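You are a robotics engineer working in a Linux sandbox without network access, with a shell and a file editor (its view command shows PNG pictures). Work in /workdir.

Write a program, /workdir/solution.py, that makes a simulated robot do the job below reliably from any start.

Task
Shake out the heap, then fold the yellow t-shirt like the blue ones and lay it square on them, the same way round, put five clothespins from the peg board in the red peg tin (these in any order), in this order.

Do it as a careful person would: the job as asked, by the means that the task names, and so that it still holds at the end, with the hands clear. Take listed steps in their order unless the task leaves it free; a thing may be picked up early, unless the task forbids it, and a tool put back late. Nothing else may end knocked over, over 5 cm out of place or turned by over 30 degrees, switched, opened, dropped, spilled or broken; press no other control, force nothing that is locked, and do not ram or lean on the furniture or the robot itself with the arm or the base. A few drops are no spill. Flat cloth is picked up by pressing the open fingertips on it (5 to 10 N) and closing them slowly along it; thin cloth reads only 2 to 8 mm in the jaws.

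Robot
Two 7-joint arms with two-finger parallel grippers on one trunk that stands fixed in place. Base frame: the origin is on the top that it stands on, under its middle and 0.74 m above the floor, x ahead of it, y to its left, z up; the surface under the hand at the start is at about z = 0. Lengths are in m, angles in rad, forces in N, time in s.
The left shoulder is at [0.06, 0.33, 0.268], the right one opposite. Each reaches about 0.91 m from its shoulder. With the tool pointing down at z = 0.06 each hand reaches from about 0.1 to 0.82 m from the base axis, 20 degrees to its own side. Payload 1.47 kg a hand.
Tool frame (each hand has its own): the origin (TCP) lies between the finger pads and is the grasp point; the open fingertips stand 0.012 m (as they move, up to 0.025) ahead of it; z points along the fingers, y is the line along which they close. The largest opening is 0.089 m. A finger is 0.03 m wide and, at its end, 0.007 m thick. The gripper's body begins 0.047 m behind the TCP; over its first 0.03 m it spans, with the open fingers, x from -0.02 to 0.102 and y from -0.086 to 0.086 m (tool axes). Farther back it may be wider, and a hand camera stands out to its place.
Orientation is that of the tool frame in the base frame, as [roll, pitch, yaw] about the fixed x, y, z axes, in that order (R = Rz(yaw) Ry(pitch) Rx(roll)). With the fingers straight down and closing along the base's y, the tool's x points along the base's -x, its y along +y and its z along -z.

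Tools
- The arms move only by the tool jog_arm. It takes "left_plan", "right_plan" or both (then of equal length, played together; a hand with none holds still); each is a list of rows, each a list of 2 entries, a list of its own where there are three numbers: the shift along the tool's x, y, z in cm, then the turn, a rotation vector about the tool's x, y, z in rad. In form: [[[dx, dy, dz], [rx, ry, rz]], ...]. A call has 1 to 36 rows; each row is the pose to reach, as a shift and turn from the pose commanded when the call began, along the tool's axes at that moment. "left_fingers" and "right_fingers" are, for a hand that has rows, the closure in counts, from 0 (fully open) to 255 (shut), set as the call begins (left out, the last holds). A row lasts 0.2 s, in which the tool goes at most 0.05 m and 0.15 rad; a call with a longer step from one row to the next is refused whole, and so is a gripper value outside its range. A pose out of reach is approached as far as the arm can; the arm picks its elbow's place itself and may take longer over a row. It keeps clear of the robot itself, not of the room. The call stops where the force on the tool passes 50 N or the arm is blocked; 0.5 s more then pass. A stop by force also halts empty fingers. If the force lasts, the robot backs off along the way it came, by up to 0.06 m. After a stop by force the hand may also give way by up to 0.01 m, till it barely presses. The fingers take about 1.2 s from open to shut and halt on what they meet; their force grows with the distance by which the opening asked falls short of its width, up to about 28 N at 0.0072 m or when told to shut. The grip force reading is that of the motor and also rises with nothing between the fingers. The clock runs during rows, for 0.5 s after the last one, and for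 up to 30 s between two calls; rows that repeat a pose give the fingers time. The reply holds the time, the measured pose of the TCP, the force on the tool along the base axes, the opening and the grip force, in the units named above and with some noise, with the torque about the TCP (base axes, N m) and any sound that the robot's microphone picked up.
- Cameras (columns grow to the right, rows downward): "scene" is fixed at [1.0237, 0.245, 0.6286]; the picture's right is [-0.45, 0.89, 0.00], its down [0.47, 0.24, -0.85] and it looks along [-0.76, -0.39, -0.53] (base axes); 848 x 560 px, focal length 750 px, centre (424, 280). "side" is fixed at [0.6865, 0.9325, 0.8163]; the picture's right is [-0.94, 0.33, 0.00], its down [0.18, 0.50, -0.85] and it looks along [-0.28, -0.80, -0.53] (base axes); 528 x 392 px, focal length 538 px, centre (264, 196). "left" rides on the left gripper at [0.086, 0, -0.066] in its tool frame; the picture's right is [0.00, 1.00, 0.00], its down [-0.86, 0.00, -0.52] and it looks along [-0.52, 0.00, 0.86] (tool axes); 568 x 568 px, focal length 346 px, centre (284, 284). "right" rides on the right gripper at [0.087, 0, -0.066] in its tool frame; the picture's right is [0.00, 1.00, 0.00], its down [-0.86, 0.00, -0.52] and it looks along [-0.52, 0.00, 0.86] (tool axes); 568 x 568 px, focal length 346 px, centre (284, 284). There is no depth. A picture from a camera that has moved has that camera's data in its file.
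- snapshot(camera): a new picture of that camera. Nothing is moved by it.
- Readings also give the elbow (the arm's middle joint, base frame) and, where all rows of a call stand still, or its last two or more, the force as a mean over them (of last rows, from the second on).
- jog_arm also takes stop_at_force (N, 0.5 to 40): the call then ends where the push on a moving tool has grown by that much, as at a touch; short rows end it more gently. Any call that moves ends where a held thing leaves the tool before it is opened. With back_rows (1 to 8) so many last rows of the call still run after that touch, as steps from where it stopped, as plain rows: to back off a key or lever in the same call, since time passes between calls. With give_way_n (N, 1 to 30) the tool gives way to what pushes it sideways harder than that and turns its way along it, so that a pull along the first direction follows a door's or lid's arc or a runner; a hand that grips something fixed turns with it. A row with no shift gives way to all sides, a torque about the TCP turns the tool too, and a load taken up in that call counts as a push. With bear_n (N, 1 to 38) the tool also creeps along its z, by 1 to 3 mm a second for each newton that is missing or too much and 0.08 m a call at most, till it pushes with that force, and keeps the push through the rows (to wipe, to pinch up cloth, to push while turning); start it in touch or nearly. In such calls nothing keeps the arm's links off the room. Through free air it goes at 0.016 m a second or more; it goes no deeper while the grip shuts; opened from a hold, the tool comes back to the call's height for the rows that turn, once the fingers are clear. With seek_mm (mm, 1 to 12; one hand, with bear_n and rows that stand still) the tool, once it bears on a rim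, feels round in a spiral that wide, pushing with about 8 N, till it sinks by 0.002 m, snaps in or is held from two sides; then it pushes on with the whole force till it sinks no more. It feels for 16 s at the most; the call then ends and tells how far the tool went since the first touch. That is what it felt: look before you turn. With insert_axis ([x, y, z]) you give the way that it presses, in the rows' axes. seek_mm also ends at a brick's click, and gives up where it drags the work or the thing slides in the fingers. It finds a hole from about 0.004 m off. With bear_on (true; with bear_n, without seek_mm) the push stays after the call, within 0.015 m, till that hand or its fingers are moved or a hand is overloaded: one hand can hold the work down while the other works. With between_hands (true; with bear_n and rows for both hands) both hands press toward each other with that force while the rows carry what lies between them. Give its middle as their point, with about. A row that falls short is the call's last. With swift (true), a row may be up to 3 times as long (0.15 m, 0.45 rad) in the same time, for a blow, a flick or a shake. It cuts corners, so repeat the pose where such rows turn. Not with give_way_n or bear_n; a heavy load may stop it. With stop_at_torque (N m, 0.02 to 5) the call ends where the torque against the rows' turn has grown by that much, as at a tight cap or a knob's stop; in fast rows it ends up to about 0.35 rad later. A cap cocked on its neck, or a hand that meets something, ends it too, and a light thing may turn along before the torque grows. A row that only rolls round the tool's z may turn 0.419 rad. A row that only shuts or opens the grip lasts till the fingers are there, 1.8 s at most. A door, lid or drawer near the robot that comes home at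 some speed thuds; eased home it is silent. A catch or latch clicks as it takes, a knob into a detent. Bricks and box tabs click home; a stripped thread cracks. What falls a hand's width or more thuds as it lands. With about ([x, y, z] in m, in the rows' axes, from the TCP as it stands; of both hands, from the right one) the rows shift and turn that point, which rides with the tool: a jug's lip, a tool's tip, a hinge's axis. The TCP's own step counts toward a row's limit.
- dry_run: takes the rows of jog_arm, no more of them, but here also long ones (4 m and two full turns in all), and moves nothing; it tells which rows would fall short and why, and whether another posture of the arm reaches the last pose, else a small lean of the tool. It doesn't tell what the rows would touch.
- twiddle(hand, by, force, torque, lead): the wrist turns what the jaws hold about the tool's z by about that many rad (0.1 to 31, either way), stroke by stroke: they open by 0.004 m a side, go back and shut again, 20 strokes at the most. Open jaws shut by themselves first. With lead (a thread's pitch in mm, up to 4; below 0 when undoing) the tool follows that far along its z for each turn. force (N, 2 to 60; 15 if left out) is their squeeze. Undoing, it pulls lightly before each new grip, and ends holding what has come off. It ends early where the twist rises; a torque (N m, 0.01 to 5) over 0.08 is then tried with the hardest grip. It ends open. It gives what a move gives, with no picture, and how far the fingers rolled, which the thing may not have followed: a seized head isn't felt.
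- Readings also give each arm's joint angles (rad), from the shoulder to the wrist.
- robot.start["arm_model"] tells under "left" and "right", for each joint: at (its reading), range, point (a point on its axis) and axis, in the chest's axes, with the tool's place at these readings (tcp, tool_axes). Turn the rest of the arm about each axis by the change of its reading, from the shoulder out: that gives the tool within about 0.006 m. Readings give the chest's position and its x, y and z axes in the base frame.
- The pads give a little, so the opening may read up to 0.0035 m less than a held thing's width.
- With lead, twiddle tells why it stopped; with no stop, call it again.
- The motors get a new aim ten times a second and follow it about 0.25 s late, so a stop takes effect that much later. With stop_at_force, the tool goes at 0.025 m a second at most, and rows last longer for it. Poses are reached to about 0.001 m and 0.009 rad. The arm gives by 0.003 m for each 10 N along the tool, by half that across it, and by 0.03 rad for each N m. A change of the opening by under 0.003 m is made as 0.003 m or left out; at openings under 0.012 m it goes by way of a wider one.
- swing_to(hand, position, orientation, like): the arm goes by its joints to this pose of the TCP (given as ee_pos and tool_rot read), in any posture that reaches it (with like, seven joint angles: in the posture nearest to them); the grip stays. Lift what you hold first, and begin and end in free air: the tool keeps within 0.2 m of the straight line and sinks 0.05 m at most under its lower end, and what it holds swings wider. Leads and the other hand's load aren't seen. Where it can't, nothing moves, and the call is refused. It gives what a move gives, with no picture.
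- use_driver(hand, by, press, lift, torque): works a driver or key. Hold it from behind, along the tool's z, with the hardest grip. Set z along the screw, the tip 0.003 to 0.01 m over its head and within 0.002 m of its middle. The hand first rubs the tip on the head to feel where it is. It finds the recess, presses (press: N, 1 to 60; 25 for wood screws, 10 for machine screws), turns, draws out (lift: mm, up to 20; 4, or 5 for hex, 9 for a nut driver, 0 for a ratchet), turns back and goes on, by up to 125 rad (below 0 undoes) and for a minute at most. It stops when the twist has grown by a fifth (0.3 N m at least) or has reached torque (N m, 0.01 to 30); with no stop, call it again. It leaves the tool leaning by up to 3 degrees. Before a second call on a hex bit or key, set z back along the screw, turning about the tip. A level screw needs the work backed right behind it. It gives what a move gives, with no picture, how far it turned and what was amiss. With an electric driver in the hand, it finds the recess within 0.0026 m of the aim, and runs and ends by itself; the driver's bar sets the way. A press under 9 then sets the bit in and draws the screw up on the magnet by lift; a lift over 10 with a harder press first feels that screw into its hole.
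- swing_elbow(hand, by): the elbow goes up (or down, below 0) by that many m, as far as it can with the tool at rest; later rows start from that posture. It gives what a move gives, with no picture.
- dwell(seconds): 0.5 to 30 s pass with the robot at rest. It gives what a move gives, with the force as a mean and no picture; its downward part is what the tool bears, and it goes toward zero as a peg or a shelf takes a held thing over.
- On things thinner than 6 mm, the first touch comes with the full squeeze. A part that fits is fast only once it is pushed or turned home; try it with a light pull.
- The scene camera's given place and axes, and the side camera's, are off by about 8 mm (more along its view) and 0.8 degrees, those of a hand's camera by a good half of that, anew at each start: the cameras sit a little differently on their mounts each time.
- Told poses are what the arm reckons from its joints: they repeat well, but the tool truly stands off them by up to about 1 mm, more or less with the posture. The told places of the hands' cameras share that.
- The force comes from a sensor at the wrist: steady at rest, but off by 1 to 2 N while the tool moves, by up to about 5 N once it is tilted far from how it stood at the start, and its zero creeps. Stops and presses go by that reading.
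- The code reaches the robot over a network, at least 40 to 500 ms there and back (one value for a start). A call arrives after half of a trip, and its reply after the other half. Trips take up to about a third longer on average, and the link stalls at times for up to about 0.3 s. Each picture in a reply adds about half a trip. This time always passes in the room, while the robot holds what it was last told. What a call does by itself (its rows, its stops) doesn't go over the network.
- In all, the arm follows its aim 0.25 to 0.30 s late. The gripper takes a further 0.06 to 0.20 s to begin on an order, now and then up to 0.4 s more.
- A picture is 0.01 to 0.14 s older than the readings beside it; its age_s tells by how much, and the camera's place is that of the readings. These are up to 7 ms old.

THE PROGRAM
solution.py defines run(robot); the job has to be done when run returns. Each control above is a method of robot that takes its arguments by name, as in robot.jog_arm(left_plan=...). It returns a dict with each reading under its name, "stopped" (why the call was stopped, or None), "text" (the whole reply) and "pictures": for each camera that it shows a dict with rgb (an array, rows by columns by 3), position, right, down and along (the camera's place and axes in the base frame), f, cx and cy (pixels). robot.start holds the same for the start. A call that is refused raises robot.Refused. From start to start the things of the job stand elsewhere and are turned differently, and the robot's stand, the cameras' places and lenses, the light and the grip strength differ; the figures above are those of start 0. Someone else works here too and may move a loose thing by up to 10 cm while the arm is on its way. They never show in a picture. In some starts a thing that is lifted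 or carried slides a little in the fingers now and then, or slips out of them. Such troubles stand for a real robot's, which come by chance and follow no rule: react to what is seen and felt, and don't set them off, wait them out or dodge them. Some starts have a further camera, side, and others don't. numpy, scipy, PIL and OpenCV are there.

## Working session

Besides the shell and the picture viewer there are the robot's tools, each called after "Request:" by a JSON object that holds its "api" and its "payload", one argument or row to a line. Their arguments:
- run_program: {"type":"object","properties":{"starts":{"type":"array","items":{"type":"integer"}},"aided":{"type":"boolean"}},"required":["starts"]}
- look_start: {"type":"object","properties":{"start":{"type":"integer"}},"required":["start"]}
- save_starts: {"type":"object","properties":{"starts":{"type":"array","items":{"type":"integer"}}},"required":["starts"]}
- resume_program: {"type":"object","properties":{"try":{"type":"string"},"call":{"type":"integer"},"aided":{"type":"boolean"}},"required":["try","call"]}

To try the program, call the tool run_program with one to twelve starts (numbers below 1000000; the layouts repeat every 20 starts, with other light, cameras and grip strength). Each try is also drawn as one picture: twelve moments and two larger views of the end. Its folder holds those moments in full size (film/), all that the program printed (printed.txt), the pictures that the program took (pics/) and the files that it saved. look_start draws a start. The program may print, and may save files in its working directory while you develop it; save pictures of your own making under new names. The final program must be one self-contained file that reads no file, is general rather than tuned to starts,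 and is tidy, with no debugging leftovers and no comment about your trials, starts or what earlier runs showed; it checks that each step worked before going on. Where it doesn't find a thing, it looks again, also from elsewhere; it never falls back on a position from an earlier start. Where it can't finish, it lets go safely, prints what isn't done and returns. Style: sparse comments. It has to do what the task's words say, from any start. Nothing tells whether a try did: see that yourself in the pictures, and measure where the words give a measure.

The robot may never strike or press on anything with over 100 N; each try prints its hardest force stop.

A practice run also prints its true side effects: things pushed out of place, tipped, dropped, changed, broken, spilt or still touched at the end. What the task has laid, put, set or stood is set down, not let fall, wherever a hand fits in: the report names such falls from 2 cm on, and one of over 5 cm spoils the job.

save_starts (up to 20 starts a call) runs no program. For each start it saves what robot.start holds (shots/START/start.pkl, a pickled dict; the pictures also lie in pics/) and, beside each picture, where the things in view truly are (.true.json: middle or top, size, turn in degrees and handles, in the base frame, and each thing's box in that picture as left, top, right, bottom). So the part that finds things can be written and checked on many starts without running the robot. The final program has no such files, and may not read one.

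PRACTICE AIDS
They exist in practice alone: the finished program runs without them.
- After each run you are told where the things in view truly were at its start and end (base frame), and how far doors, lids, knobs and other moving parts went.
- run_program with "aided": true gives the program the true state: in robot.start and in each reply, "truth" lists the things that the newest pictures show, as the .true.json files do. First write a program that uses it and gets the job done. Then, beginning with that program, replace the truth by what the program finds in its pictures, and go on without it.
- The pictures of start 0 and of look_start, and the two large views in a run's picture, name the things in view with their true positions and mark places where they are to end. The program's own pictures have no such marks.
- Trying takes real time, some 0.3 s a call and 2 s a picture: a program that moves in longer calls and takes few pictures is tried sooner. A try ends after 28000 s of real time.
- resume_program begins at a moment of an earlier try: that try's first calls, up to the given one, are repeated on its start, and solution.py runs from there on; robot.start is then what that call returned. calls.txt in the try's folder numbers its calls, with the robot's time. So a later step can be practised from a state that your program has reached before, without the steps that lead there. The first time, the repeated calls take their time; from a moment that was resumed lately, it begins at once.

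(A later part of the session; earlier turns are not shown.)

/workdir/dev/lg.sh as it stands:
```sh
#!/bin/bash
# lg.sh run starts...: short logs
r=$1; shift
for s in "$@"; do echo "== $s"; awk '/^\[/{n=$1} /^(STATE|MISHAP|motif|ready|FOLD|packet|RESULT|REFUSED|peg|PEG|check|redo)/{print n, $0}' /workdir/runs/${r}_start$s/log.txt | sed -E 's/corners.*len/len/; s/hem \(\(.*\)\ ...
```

```bash
cd /workdir/dev; cat peg.py; cat mp.py; W=250 ./lg.sh 018 1; ls /workdir/runs/018_start1 /workdir/runs/018_start1/pics
```

```text
class Pegger:
    """Puts the clothespins in the tin with the right hand."""
    PLACES = ((0.58, -0.22), (0.58, -0.02), (0.36, -0.06), (0.38, -0.32), (0.58, -0.38), (0.42, 0.12))
    # Across the tin, turn, height: three side by side, then two on top of them.
    SLOTS = ((-0.015, 0, 0.001), (0.015, 0, 0.001), (0, 0, 0.014), (-0.015, 0.4, 0.017), (0.015, 0.4, 0.017))

    def __init__(self, hands):
        self.bot, self.room = hands.bot, hands.room
        self.tin, self.pegs, self.placed = None, [], 0

    def run(self):
        b = self.bot
        b.go({"left": [b.above("left", 0.2), REST]}, step=0.1)
        b.calibrate("right", self.PLACES[0], 0.36, np.pi / 2)
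        for _ in range(12):
            try:
                self.find_tin()
                if self.placed == len(self.SLOTS):
                    break
                if not self.pegs:
                    self.find_pegs()
                if not self.pegs:
                    break
                self.put(self.pick(self.pegs.pop(0)))
                self.placed += 1
            except Mishap as mishap:
                log('MISHAP', mishap)  # DBG
                self.pegs = []
                self.recover()
        if self.placed < len(self.SLOTS):
            raise Mishap(f"only {self.placed} clothespins are known to be in the tin")

    def view(self, xy, z):
        pic = self.bot.view("right", xy, z)
        self.room.update(pic)
        return pic

    def find_tin(self):
        places = ([self.tin.c] if self.tin else []) + list(self.PLACES[2:] + self.PLACES[:2])
        for _ in range(10):
            xy = places.pop(0)
            pic = self.view(xy, 0.36)
            self.tin, mask = find_tin(pic), tin_mask(pic)[0]
            if self.tin and norm(self.tin.c - xy) < 0.035:
                log('peg tin', self.tin.c, round(np.degrees(self.tin.yaw), 1), round(self.tin.w, 3), round(self.tin.l, 3), true('red peg tin'))  # DBG
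                return
            places = ([GRID[mask].mean(0)] if mask.any() else []) + places + [xy]
        raise Mishap("the tin was not found")

    def find_pegs(self):
        for xy in self.PLACES:
            found = [p for p in find_pegs(self.view(xy, 0.36)) if self.tin.gap(p.c) > 0]
            log('peg seen', [(p.c, round(np.degrees(p.yaw)), round(p.score, 2), p.floor) for p in found])  # DBG
            self.pegs = sorted((p for p in found if p.floor > 0), key=lambda p: norm(p.c - self.tin.c))
            if self.pegs:
                return

    def pose(self, xy, z, yaw):
        az = self.bot.azimuth("right", xy)
        return self.bot.tips_at("right", xy, z, az + wrap(2 * (yaw - az)) / 2, PEG, True)

    def lower(self, xy, z, yaw):
        """Go down gently; gives how far short of z something stopped the hand."""
        b = self.bot
        goal = self.pose(xy, z, yaw)
        b.go({"right": [goal]}, step=0.005, stop_at_force=5)
        return b.pose("right")[0][2] - goal[0][2]

    def pick(self, peg):
        b, h = self.bot, "right"
        b.go({h: [b.above(h, 0.13), self.pose(peg.c, 0.12, peg.yaw)]}, step=0.1, fingers={h: WIDE}, hold=1)
        near = [p for p in find_pegs(b.snap(h)) if norm(p.c - peg.c) < 0.022]
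        if not near:
            raise Mishap("the clothespin is gone from its place")
        peg = near[0]
        log('peg pick', peg.c, round(np.degrees(peg.yaw)), round(peg.score, 2), peg.floor, true('clothespin', peg.c))  # DBG
        b.go({h: [self.pose(peg.c, 0.07, peg.yaw), self.pose(peg.c, peg.floor + 0.022, peg.yaw)]}, step=0.025, fingers={h: 0.036})
        if self.lower(peg.c, peg.floor + 0.003, peg.yaw) > 0.006:
            raise Mishap("a finger met something beside the clothespin")
        b.set_fingers([h], 0)
        if not 0.008 < b.opening(h) < 0.021:
            raise Mishap("the grip missed the clothespin")
        return peg

    def put(self, peg):
        b, h = self.bot, "right"
        across, turn, height = self.SLOTS[self.placed]
        way = [self.pose(peg.c, 0.036, peg.yaw)]
        for _ in range(3):
            yaw = self.tin.yaw % np.pi + turn
            xy = self.tin.c + across * turn2(yaw)[:, 1]
            b.go({h: way + [self.pose(xy, TIN_TOP + 0.012, yaw)]} if len(way) == 0 else {h: way + self.route(peg, xy, yaw)}, hold=1)
            if tin_lies_at(b.snap(h), self.tin):
                short = self.lower(xy, TIN_FLOOR + height + 0.003, yaw)
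                log('peg put', self.placed, 'short', round(short, 4), 'opening', b.opening(h))  # DBG
                if short < 0.022 - height * 0.7:
                    break
            self.find_tin()
            way = []
        else:
            raise Mishap("the clothespin would not go into the tin")
        if b.opening(h) < 0.008:
            raise Mishap("the clothespin slipped")
        b.set_fingers([h], b.opening(h) + 0.009)
        b.go({h: [b.above(h, 0.11)]}, step=0.025)

    def route(self, peg, xy, yaw):
        """Low over the table, and higher only where something stands."""
        n = int(norm(xy - peg.c) / 0.02) + 2
        t = np.linspace(0, 1, n)
        path = peg.c + t[:, None] * (xy - peg.c)
        labels = ndi.label(self.room.taken)[0]
        tall = distance(self.room.taken & (labels != sample(labels, peg.c)) & (self.tin.gap(GRID) > 0.02))
        z = np.where(sample(tall, path) < 0.06, 0.085, np.where(self.tin.gap(path) < 0.08, TIN_TOP + 0.012, 0.036))
        z[-1] = TIN_TOP + 0.012
        az = self.bot.azimuth("right", peg.c)
        start, az = az + wrap(2 * (peg.yaw - az)) / 2, self.bot.azimuth("right", xy)
        end = az + wrap(2 * (yaw - az)) / 2
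        return [self.bot.tips_at("right", p, zz, start + (end - start) * s, PEG, True) for p, zz, s in zip(path, z, t)]

    def recover(self):
        b, h = self.bot, "right"
        if b.asked[h] == 0 and b.opening(h) > 0.008:
            b.go({h: [(np.r_[b.cmd[h][0][:2], 0.028], b.cmd[h][1])]}, step=0.005, stop_at_force=5)
        if b.asked[h] == 0:
            b.set_fingers([h], max(b.opening(h) + 0.009, 0.025))
        b.go({h: [b.above(h, 0.14)]})
P = {}


def run(robot):
    robot = Log(robot)  # DBG
    bot = Bot(robot)
    hands = Hands(bot)
    try:
        hands.survey()
        Pegger(hands).run()
        bot.go({"right": [bot.above("right", 0.14), PARK]}, step=0.1)
    except Mishap as mishap:
        print(mishap)
== 1
[16] peg tin [ 0.338 -0.142] 96.6 0.112 0.152 TRUE [0.337, -0.141, 0.025] 
[18] peg seen [(([ 0.647, -0.211]), 0, (0.93), (0.008)), (([ 0.635, -0.164]), 10, (0.93), (0.008)), (([ 0.647, -0.258]), 5, (0.91), (0.008)), (([ 0.653, -0.305]), 5, (0.86), (0.008)), (([ 0.654, -0.353]), 0, (0.84), (0.008)), (([0.387, 0.047]), 165, 
[20] MISHAP the clothespin is gone from its place
[23] peg tin [ 0.337 -0.142] 96.7 0.112 0.152 TRUE [0.337, -0.141, 0.025] 
[25] peg seen [(([ 0.647, -0.211]), 5, (0.94), (0.008)), (([ 0.635, -0.164]), 10, (0.91), (0.008)), (([ 0.646, -0.258]), 5, (0.91), (0.008)), (([ 0.653, -0.353]), 0, (0.88), (0.008)), (([ 0.653, -0.305]), 5, (0.85), (0.008)), (([0.39 , 0.046]), 165, 
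[27] MISHAP the clothespin is gone from its place
[30] peg tin [ 0.338 -0.142] 96.6 0.112 0.152 TRUE [0.337, -0.141, 0.025] 
[32] peg seen [(([ 0.648, -0.211]), 0, (0.94), (0.008)), (([ 0.635, -0.164]), 10, (0.91), (0.008)), (([ 0.646, -0.258]), 5, (0.91), (0.008)), (([ 0.653, -0.353]), 0, (0.87), (0.008)), (([ 0.654, -0.305]), 5, (0.86), (0.008)), (([0.388, 0.046]), 165, 
[34] MISHAP the clothespin is gone from its place
[37] peg tin [ 0.338 -0.142] 96.6 0.112 0.152 TRUE [0.337, -0.141, 0.025] 
[39] peg seen [(([ 0.647, -0.211]), 0, (0.93), (0.008)), (([ 0.635, -0.164]), 10, (0.91), (0.008)), (([ 0.646, -0.258]), 5, (0.9), (0.008)), (([ 0.653, -0.305]), 5, (0.85), (0.008)), (([ 0.653, -0.353]), 0, (0.85), (0.008)), (([0.392, 0.044]), 165, (
[41] MISHAP the clothespin is gone from its place
[44] peg tin [ 0.337 -0.142] 96.6 0.112 0.152 TRUE [0.337, -0.141, 0.025] 
[46] peg seen [(([ 0.635, -0.164]), 10, (0.92), (0.008)), (([ 0.647, -0.211]), 0, (0.92), (0.008)), (([ 0.646, -0.259]), 5, (0.9), (0.008)), (([ 0.653, -0.305]), 5, (0.86), (0.008)), (([ 0.653, -0.353]), 0, (0.85), (0.008)), (([0.39 , 0.046]), 165, (
[48] MISHAP the clothespin is gone from its place
[51] peg tin [ 0.337 -0.142] 96.7 0.112 0.152 TRUE [0.337, -0.141, 0.025] 
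[53] peg seen [(([ 0.647, -0.211]), 0, (0.93), (0.008)), (([ 0.646, -0.258]), 5, (0.91), (0.008)), (([ 0.635, -0.164]), 10, (0.9), (0.008)), (([ 0.653, -0.352]), 0, (0.86), (0.008)), (([ 0.653, -0.305]), 5, (0.84), (0.008)), (([0.39 , 0.046]), 165, (
[55] MISHAP the clothespin is gone from its place
[58] peg tin [ 0.337 -0.141] 97.1 0.112 0.152 TRUE [0.337, -0.141, 0.025] 
[60] peg seen [(([ 0.647, -0.21 ]), 0, (0.92), (0.008)), (([ 0.634, -0.164]), 10, (0.91), (0.008)), (([ 0.646, -0.258]), 5, (0.91), (0.008)), (([ 0.653, -0.352]), 0, (0.87), (0.008)), (([ 0.653, -0.305]), 5, (0.85), (0.008)), (([0.39 , 0.046]), 165, 
[62] MISHAP the clothespin is gone from its place
[65] peg tin [ 0.338 -0.142] 96.6 0.112 0.152 TRUE [0.337, -0.141, 0.025] 
[67] peg seen [(([ 0.634, -0.164]), 10, (0.91), (0.008)), (([ 0.647, -0.211]), 0, (0.91), (0.008)), (([ 0.646, -0.258]), 5, (0.9), (0.008)), (([ 0.653, -0.352]), 0, (0.86), (0.008)), (([ 0.653, -0.305]), 5, (0.85), (0.008)), (([0.39 , 0.048]), 165, (
[69] MISHAP the clothespin is gone from its place
[72] peg tin [ 0.338 -0.141] 96.7 0.112 0.152 TRUE [0.337, -0.141, 0.025] 
[74] peg seen [(([ 0.648, -0.21 ]), 0, (0.93), (0.008)), (([ 0.634, -0.164]), 10, (0.9), (0.008)), (([ 0.646, -0.258]), 5, (0.89), (0.008)), (([ 0.653, -0.305]), 5, (0.85), (0.008)), (([ 0.652, -0.352]), 0, (0.8), (0.008)), (([0.388, 0.048]), 165, (0
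[76] MISHAP the clothespin is gone from its place
[79] peg tin [ 0.337 -0.142] 96.8 0.112 0.152 TRUE [0.337, -0.141, 0.025] 
[81] peg seen [(([ 0.648, -0.21 ]), 0, (0.92), (0.008)), (([ 0.634, -0.164]), 10, (0.9), (0.008)), (([ 0.647, -0.258]), 5, (0.9), (0.008)), (([ 0.653, -0.305]), 5, (0.84), (0.008)), (([ 0.653, -0.352]), 0, (0.84), (0.008)), (([0.388, 0.048]), 165, (0
[83] MISHAP the clothespin is gone from its place
[86] peg tin [ 0.337 -0.141] 96.7 0.112 0.152 TRUE [0.337, -0.141, 0.025] 
[88] peg seen [(([ 0.647, -0.211]), 5, (0.91), (0.008)), (([ 0.635, -0.164]), 10, (0.91), (0.008)), (([ 0.646, -0.258]), 5, (0.9), (0.008)), (([ 0.654, -0.305]), 5, (0.85), (0.008)), (([ 0.653, -0.353]), 0, (0.82), (0.008)), (([0.388, 0.048]), 165, (
[90] MISHAP the clothespin is gone from its place
[93] peg tin [ 0.338 -0.141] 96.7 0.112 0.152 TRUE [0.337, -0.141, 0.025] 
[95] peg seen [(([ 0.648, -0.21 ]), 5, (0.93), (0.008)), (([ 0.635, -0.164]), 10, (0.91), (0.008)), (([ 0.647, -0.258]), 5, (0.88), (0.008)), (([ 0.653, -0.305]), 5, (0.86), (0.008)), (([ 0.653, -0.352]), 0, (0.82), (0.008)), (([0.386, 0.048]), 165, 
[97] MISHAP the clothespin is gone from its place
/workdir/runs/018_start1:
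calls.txt
film
film.png
log.txt
pics
printed.txt
solution.py

/workdir/runs/018_start1/pics:
000_left.json
000_left.png
000_right.json
000_right.png
000_scene.json
000_scene.png
000_side.json
000_side.png
006_left.json
006_left.png
008_left.json
008_left.png
012_right.json
012_right.png
014_right.json
014_right.png
017_right.json
017_right.png
019_right.json
019_right.png
021_right.json
021_right.png
024_right.json
024_right.png
028_right.json
028_right.png
030_right.json
030_right.png
033_right.json
033_right.png
037_right.json
037_right.png
039_right.json
039_right.png
042_right.json
042_right.png
046_right.json
046_right.png
048_right.json
048_right.png
051_right.json
051_right.png
055_right.json
055_right.png
057_right.json
057_right.png
060_right.json
060_right.png
064_right.json
064_right.png
066_right.json
066_right.png
069_right.json
069_right.png
073_right.json
073_right.png
075_right.json
075_right.png
078_right.json
078_right.png
081_right.json
081_right.png
084_right.json
084_right.png
086_right.json
086_right.png
090_right.json
090_right.png
092_right.json
092_right.png
095_right.json
095_right.png
098_right.json
098_right.png
101_right.json
101_right.png
103_right.json
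103_right.png
107_right.json
107_right.png
109_right.json
109_right.png
112_right.json
112_right.png
115_right.json
115_right.png
118_right.json
118_right.png
120_right.json
120_right.png
```

```bash
cd /workdir/dev; cat base.py find.py dbg.py
```

```text
"""Shake out and fold the yellow t-shirt, lay it on the blue pile, then put the clothespins in the tin."""
import time  # DBG
from types import SimpleNamespace

import cv2
import numpy as np
from scipy import ndimage as ndi
from scipy.spatial.transform import Rotation as Rot

HANDS = ("left", "right")
DOWN = np.diag([1.0, -1.0, -1.0])
WIDE, WRIST = 0.0888, 0.247
PILE_TOP, TIN_TOP, TIN_FLOOR, BOARD_TOP, PEG = 0.042, 0.05, 0.004, 0.008, 0.016


class Mishap(Exception):
    """A step did not go as planned."""


def rot(v):
    return Rot.from_rotvec(v).as_matrix()


def rz(a):
    return rot([0, 0, a])


def turn2(a):
    return np.array([[np.cos(a), -np.sin(a)], [np.sin(a), np.cos(a)]])


def wrap(a):
    return (a + np.pi) % (2 * np.pi) - np.pi


def norm(v):
    return np.linalg.norm(v, axis=-1)


def unit(v):
    return np.asarray(v, float) / max(norm(v), 1e-9)


def heading(v):
    return np.arctan2(v[1], v[0])


def tilt(angle, toward):
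    return rot([angle * np.sin(toward), -angle * np.cos(toward), 0])


def down(yaw=0.0, pitch=0.0):
    """Fingers down with the camera on the side given by yaw, then swung by pitch toward that side."""
    return tilt(pitch, yaw) @ rz(yaw) @ DOWN


def split(R):
    """A tool rotation as its yaw and the rotation vector of its lean."""
    axis = np.cross([0, 0, -1.0], R[:, 2])
    lean = unit(axis) * np.arctan2(norm(axis), -R[2, 2])
    return heading(rot(-lean) @ R[:, 0]), lean


def tip(opening):
    """How far the fingertips stand ahead of the TCP."""
    return 0.025 - 0.013 * (opening / WIDE) ** 2


def over(xy, z, yaw=0.0):
    """The tool pose at which the hand camera looks straight down from this place."""
    R = down(yaw, 0.546)
    return np.r_[xy, z] - R @ [0.086, 0, -0.066], R


def project(pic, P):
    d = np.asarray(P, float) - pic["position"]
    z = d @ pic["along"]
    return np.stack([pic["cx"] + pic["f"] * (d @ pic["right"]) / z, pic["cy"] + pic["f"] * (d @ pic["down"]) / z], -1)


class Bot:
    """The two arms, moved by absolute poses."""

    def __init__(self, robot):
        self.robot, self.last = robot, robot.start
        self.cmd = {h: self.pose(h) for h in HANDS}
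        self.arm = {h: Arm(robot.start, h) for h in HANDS}
        self.base = {h: self.arm[h].pts[0] for h in HANDS}
        self.asked = {h: self.opening(h) for h in HANDS}
        self.offset = {}

    def pose(self, h):
        return np.array(self.last[h + "_ee_pos"], float), Rot.from_euler("xyz", self.last[h + "_tool_rot"]).as_matrix()

    def opening(self, h):
        return self.last[h + "_opening"]

    def holds(self, h):
        return self.asked[h] == 0 and self.opening(h) > 0.001

    def force(self, h):
        return np.array(self.last[h + "_wrist_force"], float)

    def push(self, h):
        return -self.force(h) @ self.cmd[h][1][:, 2]

    def azimuth(self, h, p, R=DOWN):
        return heading(np.asarray(p)[:2] - WRIST * R[:2, 2] - self.base[h][:2])

    def above(self, h, z):
        """The present pose raised to z, and drawn in if the arm is too short for that."""
        p, R = self.cmd[h]
        if p[2] >= z:
            return p, R
        places = [np.r_[p[:2] + d * unit(self.base[h][:2] - p[:2]), z] for d in np.arange(0, 0.1, 0.01)]
        return next((q for q in places if self.reaches(h, q, R)), places[0]), R

    def tips_at(self, h, xy, z, yaw, opening=0.0, level=False, pitch=0.0):
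        """The pose with the fingertips at xy, z that leans no more than reach demands; level keeps both tips at one height."""
        toward, R0 = yaw if level else self.azimuth(h, xy), down(yaw, pitch)
        for angle in [0] + [0.05 * k * s for k in range(1, 25) for s in (1, -1)] + [0]:
            R = tilt(angle, toward) @ R0
            p = np.r_[xy, z + 0.015 * abs(R[2, 0])] - tip(opening) * R[:, 2]
            if self.reaches(h, p, R):
                break
        return p, R

    def reaches(self, h, p, R):
        w = p - WRIST * R[:, 2] - self.base[h]
        return 0.185 < norm(w - 0.076 * unit(w - (w @ R[:, 2]) * R[:, 2])) < 0.625 and norm(w[:2]) > 0.16

    def play(self, paths, fingers=None, **kw):
        """paths: for each hand a list of (position, rotation), one a row. fingers: the opening for each hand."""
        n = max(len(p) for p in paths.values())
        for s in range(0, n, 36):
            args, goal = dict(kw), {}
            for h, path in paths.items():
                path = (list(path) + [path[-1]] * (n - len(path)))[s:s + 36]
                p0, R0 = self.cmd[h]
                args[h + "_plan"] = [[(R0.T @ (p - p0) * 100).tolist(), Rot.from_matrix(R0.T @ R).as_rotvec().tolist()] for p, R in path]
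                goal[h] = path[-1]
                if fingers and h in fingers and s == 0:
                    args[h + "_fingers"] = max(0, int(255 * (1 - fingers[h] / WIDE)))
                    self.asked[h] = fingers[h]
            try:
                self.last = self.robot.jog_arm(**args)
            except self.robot.Refused as refusal:
                raise Mishap(f"a move was refused: {refusal}")
            stopped, short = self.last["stopped"], False
            for h, (q, Q) in goal.items():
                p, R = self.pose(h)
                exact = not stopped and "bear_n" not in kw and norm(p - q) < 0.003 and Rot.from_matrix(R.T @ Q).magnitude() < 0.03
                self.cmd[h] = (q, Q) if exact else (p, R)
                short |= norm(p - q) > 0.05
            if stopped and "stop_at_force" in kw:
                break
            if stopped or short:
                raise Mishap(stopped or "a move fell short")

    def rows(self, h, start, goal, n):
        """n poses from start to goal, turning the way that the wrist allows."""
        (p0, R0), (p1, R1) = start, goal
        (y0, l0), (y1, l1) = split(R0), split(R1)
        a0, a1 = self.azimuth(h, p0, R0), self.azimuth(h, p1, R1)
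        if start is self.cmd[h]:
            a0 += self.last[h + "_joint angles"][6] * (0.5 if h == "left" else -0.5)
        y0 = a0 + wrap(y0 - a0)
        y1 = y0 + wrap(y1 - y0) if abs(wrap(y1 - y0)) < 0.35 else a1 + wrap(y1 - a1)
        return [(p0 + (p1 - p0) * t, rot(l0 + (l1 - l0) * t) @ rz(y0 + (y1 - y0) * t) @ DOWN) for t in np.arange(1, n + 1) / n]

    def go(self, ways, step=0.048, fingers=None, hold=0, **kw):
        """Straight through waypoints, as many for each hand; step is the length of a row."""
        turn = 0.14
        if step > 0.05:
            kw["swift"], turn = True, 0.36
        paths, at = {h: [] for h in ways}, dict(self.cmd)
        for goals in zip(*ways.values()):
            n = 1
            for h, goal in zip(ways, goals):
                Rs = [at[h][1]] + [R for _, R in self.rows(h, at[h], goal, 8)]
                angle = 8 * max(Rot.from_matrix(A.T @ B).magnitude() for A, B in zip(Rs, Rs[1:]))
                n = max(n, int(np.ceil(max(norm(goal[0] - at[h][0]) / step, angle / turn))))
            for h, goal in zip(ways, goals):
                paths[h] += self.rows(h, at[h], goal, n)
                at[h] = goal
        self.play({h: p + p[-1:] * hold for h, p in paths.items()}, fingers, **kw)

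    def set_fingers(self, hands, opening):
        self.play({h: [self.cmd[h]] for h in hands}, {h: opening for h in hands})

    def bear(self, hands, force):
        """Press on what lies just below; gives the reading at which that force stands."""
        level = float(np.clip(force + np.mean([self.zero[h] for h in hands]), 1, 20))
        for _ in range(5):
            self.play({h: [self.cmd[h]] * 3 for h in hands}, bear_n=level)
            if all(self.push(h) > level - 0.35 * force for h in hands):
                break
        return level

    def tare(self):
        self.zero = {h: self.push(h) for h in HANDS}

    def swing(self, h, pose):
        """Go to a pose by the joints, into the posture with the elbow up."""
        p, R = pose
        az, sign = self.azimuth(h, p, R), -1 if h == "left" else 1
        q = self.arm[h].ik(p, R, [sign * az, 0, 0, 1.7, 0, 1.4, np.clip(sign * wrap(az - split(R)[0]), -2.9, 2.9)])
        try:
            self.last = self.robot.swing_to(hand=h, position=p.tolist(), orientation=Rot.from_matrix(R).as_euler("xyz").tolist(), like=q.tolist())
        except self.robot.Refused:
            return
        self.cmd[h] = self.pose(h)

    def snap(self, camera):
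        pic = dict(self.robot.snapshot(camera=camera)["pictures"][camera])
        if camera in HANDS:
            pic["fingers"] = finger_mask(pic, *self.pose(camera), self.opening(camera))
        if camera in self.offset:
            pic["position"] = pic["position"] - np.r_[turn2(heading(pic["right"])) @ self.offset[camera], 0]
        return pic

    def view(self, h, xy, z, yaw=0.0):
        self.go({h: [self.above(h, 0.13), over(xy, z, yaw)]}, step=0.12, fingers={h: WIDE}, hold=1)
        return self.snap(h)

    def calibrate(self, h, xy, z, turn):
        """Two views from one place, turned about the vertical, show how the camera is off."""
        turned, plain = self.view(h, xy, z, turn), self.view(h, xy, z)
        offset = camera_offset(plain, turned)
        self.offset[h] = self.offset.get(h, 0) + turn2(-heading(plain["right"])) @ offset
        log('offset', h, offset)  # DBG
        return turned


def camera_offset(a, b):
    """How far the first of two views from one place, turned about the vertical, puts things off."""
    views = []
    for pic in (a, b):
        rgb, ok = plan_view(pic, 0.0)
        g = np.log(rgb.astype(np.float32).sum(2) + 30)
        g = np.clip(cv2.GaussianBlur(g, (0, 0), 0.8) - cv2.GaussianBlur(g, (0, 0), 4), -0.06, 0.06)
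        near = norm(GRID - pic["position"][:2]) < 0.45 * pic["position"][2]
        views.append(g * (ok & near))
    i, j = np.rint(cell(a["position"])).astype(int)
    A, B = (np.pad(v, 160)[i:i + 320, j:j + 320] for v in views)
    score = cv2.matchTemplate(B, A[20:-20, 20:-20], cv2.TM_CCOEFF_NORMED)
    fine = cv2.resize(score, None, fx=5, fy=5, interpolation=cv2.INTER_CUBIC)
    shift = ((np.array(np.unravel_index(np.argmax(fine), fine.shape)) + 0.5) / 5 - 20.5) * RES
    offset = np.linalg.solve(turn2(heading(b["right"]) - heading(a["right"])) - np.eye(2), shift)
    return offset if score.max() > 0.4 else np.zeros(2)


class Box:
    """A rectangle on the table: centre, axis along its length, width, length."""

    def __init__(self, centre, axis, width, length):
        self.c, self.v, self.w, self.l = np.asarray(centre, float), unit(axis), width, length
        self.u = np.array([self.v[1], -self.v[0]])
        self.yaw = heading(self.v)

    @staticmethod
    def round(mask, like=None):
        c, (l, w), a = cv2.minAreaRect(outline(mask).astype(np.float32))
        v = turn2(np.radians(a))[:, 0]
        if (w > l) if like is None else abs(v @ like) < 0.707:
            v, w, l = np.array([-v[1], v[0]]), l, w
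        return Box(c, v if like is None or v @ like > 0 else -v, w + RES, l + RES)

    @staticmethod
    def snug(pts, like):
        """The smallest rectangle round an area, leaving out small tabs."""
        boxes = []
        for a in np.radians(np.arange(-25, 25.1, 0.5)):
            box = Box([0, 0], turn2(a) @ like, 0, 0)
            low, high = np.percentile(box.uv(pts), [2, 98], axis=0)
            boxes.append(Box(box.xy(*(low + high) / 2), box.v, *(high - low) / 0.94))
        return min(boxes, key=lambda box: box.w * box.l)

    def xy(self, u, v):
        return self.c + np.multiply.outer(u, self.u) + np.multiply.outer(v, self.v)

    def uv(self, p):
        return (np.asarray(p)[..., :2] - self.c) @ np.array([self.u, self.v]).T

    def gap(self, p):
        d = np.abs(self.uv(p)) - [self.w / 2, self.l / 2]
        return norm(np.maximum(d, 0)) + np.minimum(d.max(-1), 0)


def blue_mask(pic):
    _, red, warm, ok = tints(pic, PILE_TOP - 0.006)
    core = biggest(opened(ok & (warm < -0.74), 12))
    if area(core) < 0.008:
        return core & False, ok
    return ndi.binary_fill_holes(biggest(opened(ok & grown(core, 12) & (warm < 0.62 * np.median(warm[core])), 2))), ok


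def find_pile(pic):
    """The top blue shirt, with its axis from the collar to the fold."""
    mask, ok = blue_mask(pic)
    if not whole(mask, ok):
        return None
    box = Box.round(mask)
    if not (0.15 < box.w < 0.23 and 0.19 < box.l < 0.27):
        return None
    u, v = box.uv(GRID[mask]).T
    notch = [np.max(s * v[abs(u) < 0.4 * box.w]) - np.max(s * v[abs(u) < 0.006]) for s in (1, -1)]
    return Box(box.c, box.v * (-1 if notch[0] > notch[1] else 1), box.w, box.l)


def tin_mask(pic):
    _, red, warm, ok = tints(pic, TIN_TOP)
    mask = ndi.binary_fill_holes(biggest(closed(opened(ok & (red > 0.35), 1), 2)))
    return mask & (area(mask) > 0.006), ok


def find_tin(pic):
    mask, ok = tin_mask(pic)
    box = Box.round(mask) if whole(mask, ok) else None
    return box if box and 0.085 < box.w < 0.14 and 0.125 < box.l < 0.185 else None


def tin_lies_at(pic, tin):
    _, red, _, ok = tints(pic, TIN_TOP)
    gap = tin.gap(GRID)
    inside, around = (np.mean(red[ok & (abs(gap - d) < 0.004)] > 0.3) for d in (-0.009, 0.011))
    log('peg check', round(inside, 2), round(around, 2))  # DBG
    return inside > 0.75 and around < 0.2


def find_pegs(pic, z=0.02):
    """Clothespins: light wooden bars with shadow on both sides."""
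    rgb, red, warm, ok = tints(pic, z)
    light = cv2.morphologyEx(np.log(rgb[..., :2].astype(np.float32).sum(2) + 20), cv2.MORPH_CLOSE, disc(1))
    wooden = (ok & (warm > -0.45) & (abs(red) < 0.3) & ~is_yellow(*chroma(rgb))).astype(np.float32)
    ticks = RES * np.arange(-28, 29)
    spots = np.dstack(np.meshgrid(ticks, ticks, indexing="ij"))
    best, angle = np.zeros((2, NX, NY), np.float32)

    def mean(field, box):
        kernel = np.clip(0.5 - box.gap(spots) / RES, 0, 1).astype(np.float32)
        return cv2.filter2D(field, -1, kernel / kernel.sum())

    for a in np.radians(np.arange(0, 180, 5)):
        bar = Box([0, 0], turn2(a)[:, 0], 0.011, 0.094)
        halves = [Box(bar.xy(0, v), bar.v, 0.011, 0.044) for v in (-0.024, 0.024)]
        steps = [core - mean(light, Box(half.xy(u, 0), bar.v, 0.004, 0.044)) for half in halves for core in [mean(light, half)] for u in (-0.0125, 0.0125)]
        score = np.minimum(np.mean(steps, 0), 2.5 * np.min(steps, 0)) * (mean(wooden, bar) > 0.7)
        angle[score > best] = a
        best = np.maximum(best, score)
    pegs = []
    while best.max() > 0.12 and len(pegs) < 8:
        at = np.unravel_index(np.argmax(best), best.shape)
        peg = Box(GRID[at], turn2(angle[at])[:, 0], PEG, 0.096)
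        peg.c = GRID[(peg.gap(GRID) < 0) & (best > 0.9 * best[at])].mean(0)
        peg.score = best[at]  # DBG
        peg.floor = BOARD_TOP * (np.median(warm[abs(peg.gap(GRID) - 0.008) < 0.003]) < -0.35)
        best[Box(peg.c, peg.v, 0.03, 0.18).gap(GRID) < 0] = 0
        pegs.append(peg)
    return pegs


def shirt_frame(cloth, fit):
    """The flat shirt's own axes, from the middle of its hem toward its collar."""
    frame = Box(fit.keys[:2].mean(0), fit.up, 0, 0)
    for _ in range(3):
        u, v = frame.uv(cloth.edge).T
        sides = [np.median(u[(v > 0.04) & (v < 0.2) & (k * u > 0.06)]) for k in (1, -1)]
        neck = np.mean([cloth.edge[np.argmax(np.where((k * u > 0.02) & (k * u < 0.08), v, -1))] for k in (1, -1)], 0)
        waist = frame.xy(np.mean(sides), 0.12)
        hem = waist + unit(neck - waist) * (np.median(v[(abs(u) < 0.12) & (v < 0.1)]) - 0.12)
        frame = Box(hem, neck - waist, sides[0] - sides[1], norm(neck - hem))
    return frame


def motif_shows(pic, xy, z):
    """Whether this camera sees the motif on a shirt that hangs from its hem."""
    across, drop = np.meshgrid(np.arange(-0.07, 0.07, 0.003), np.arange(0.17, 0.34, 0.003))
    u, v = project(pic, np.dstack([xy[0] + 0 * drop, xy[1] + across, z - drop])).astype(np.float32).transpose(2, 0, 1)
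    rg, gb = chroma(cv2.remap(pic["rgb"], u, v, cv2.INTER_LINEAR))
    log('motif', round((rg > np.median(rg) + 0.4).mean(), 3), 'yellow', round(is_yellow(rg, gb).mean(), 2))  # DBG
    return (rg > np.median(rg) + 0.4).mean() > 0.04
MODEL = {'arm_model': {'left': {'at': [0.70023, -0.29915, 0.11676, 1.93208, 0.03456, 1.50744, -2.33263], 'range': [[-3.05433, 3.05433], [-2.02458, 2.05949], [-3.05433, 3.05433], [-0.05236, 3.15905], [-3.05433, 3.05433], [-1.65806, 3.10669], [-3.05433, 3.05433]], 'point': [[0.06, 0.33, 0.0], [0.06, 0.33, 0.0], [-0.006, 0.3856, 0.28], [0.0281, 0.3489, 0.2954], [0.2654, 0.096, 0.3508], [0.2654, 0.096, 0.3508], [0.3178, 0.041, 0.2537]], 'axis': [[0.0, 0.0, -1.0], [0.6443, 0.7647, 0.0], [0.2254, -0.1899, -0.9556], [0.7251, 0.6878, 0.0343], [-0.6884, 0.7225, 0.064], [0.724, 0.6898, -0.0001], [0.0006, -0.0004, 1.0]], 'slides': [False, False, False, False, False, False, False], 'tcp': [0.3177, 0.041, 0.1039], 'tool_axes': [[-1.0, 0.0007, 0.0006], [0.0007, 1.0, 0.0004], [-0.0006, 0.0004, -1.0]]}, 'right': {'at': [1.21876, -0.91857, -0.6737, 2.25758, -0.52081, 1.66539, -2.42863], 'range': [[-3.05433, 3.05433], [-2.02458, 2.05949], [-3.05433, 3.05433], [-0.05236, 3.15905], [-3.05433, 3.05433], [-1.65806, 3.10669], [-3.05433, 3.05433]], 'point': [[0.06, -0.33, 0.0], [0.06, -0.33, 0.0], [-0.0203, -0.5486, 0.1779], [0.019, -0.5365, 0.2105], [0.2974, -0.347, 0.3101], [0.2974, -0.347, 0.3101], [0.3549, -0.2972, 0.2131]], 'axis': [[0.0, 0.0, 1.0], [-0.9387, 0.3448, 0.0], [-0.2741, -0.746, 0.6069], [-0.603, 0.6249, 0.4959], [0.7531, 0.6509, 0.0955], [-0.654, 0.7565, 0.0006], [0.0004, 0.0012, -1.0]], 'slides': [False, False, False, False, False, False, False], 'tcp': [0.3549, -0.297, 0.0633], 'tool_axes': [[-1.0, 0.0001, -0.0004], [0.0001, 1.0, 0.0012], [0.0004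, 0.0012, -1.0]]}}, 'chest axes': [[1.0, -0.0002, 0.0], [0.0002, 1.0, 0.0], [0.0, 0.0, 1.0]], 'chest position': [-0.0001, 0.0001, 0.2681]}
np.set_printoptions(precision=3, suppress=True, linewidth=220)


def log(*a):
    with open('log.txt', 'a') as f:
        print(*[str(v).replace('np.float64', '').replace('np.float32', '').replace('array', '') for v in a], file=f)


class Log:
    def __init__(self, robot):
        self._r, self.start, self.Refused, self._t0, self._n = robot, robot.start, robot.Refused, time.time(), 0
        self.truth = robot.start.get('truth', [])
        Log.me = self

    def __getattr__(self, name):
        fn = getattr(self._r, name)

        def call(**kw):
            try:
                r = fn(**kw)
            except self.Refused as e:
                self._n += 1
                log('REFUSED', name, e)
                raise
            self._n += 1
            self.truth = r.get('truth', self.truth)
            s = f"[{self._n}] {name} real={time.time() - self._t0:.0f} t={r.get('time_s')} "
            s += ' '.join(f'{k}={len(v) if k.endswith("plan") else v}' for k, v in kw.items() if k not in ('position', 'orientation', 'like', 'about'))
            if r.get('stopped'):
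                s += ' STOP:' + str(r['stopped'])
            for h in HANDS:
                if (h + '_plan' in kw or kw.get('hand') == h) and h + '_ee_pos' in r:
                    s += f"\n      {h[0]} p={r[h + '_ee_pos']} o={r[h + '_opening']} F={r[h + '_wrist_force']} q={r[h + '_joint angles']} ez={r[h + '_elbow'][2]}"
            extra = [l for l in r['text'].split('\n') if not l.startswith(('left_', 'right_', 'chest', 'time_s', 'taken', 'left joints', 'right joints'))]
            if extra:
                s += '\n      ' + ' | '.join(extra)
            log(s)
            return r
        return call

    def tee(self):
        return next((t for t in self.truth if 'yellow' in t['name']), None)


def tee():
    t = Log.me.tee()
    return '' if t is None else f"\n   TRUE c={t['centre']} own={t['own_corners']} neck={t['neck']} top={t['top_z']} corners={t['corners']}"
def true(name, near=(0, 0)):
    ts = [t for t in Log.me.truth if t['name'] == name]
    if not ts:
        return ''
    t = min(ts, key=lambda t: norm(np.array(t.get('centre', t.get('top', [9, 9]))[:2]) - near))
    return f"TRUE {t.get('centre')} {t.get('turn_deg', t.get('yaw_deg', ''))}"
```

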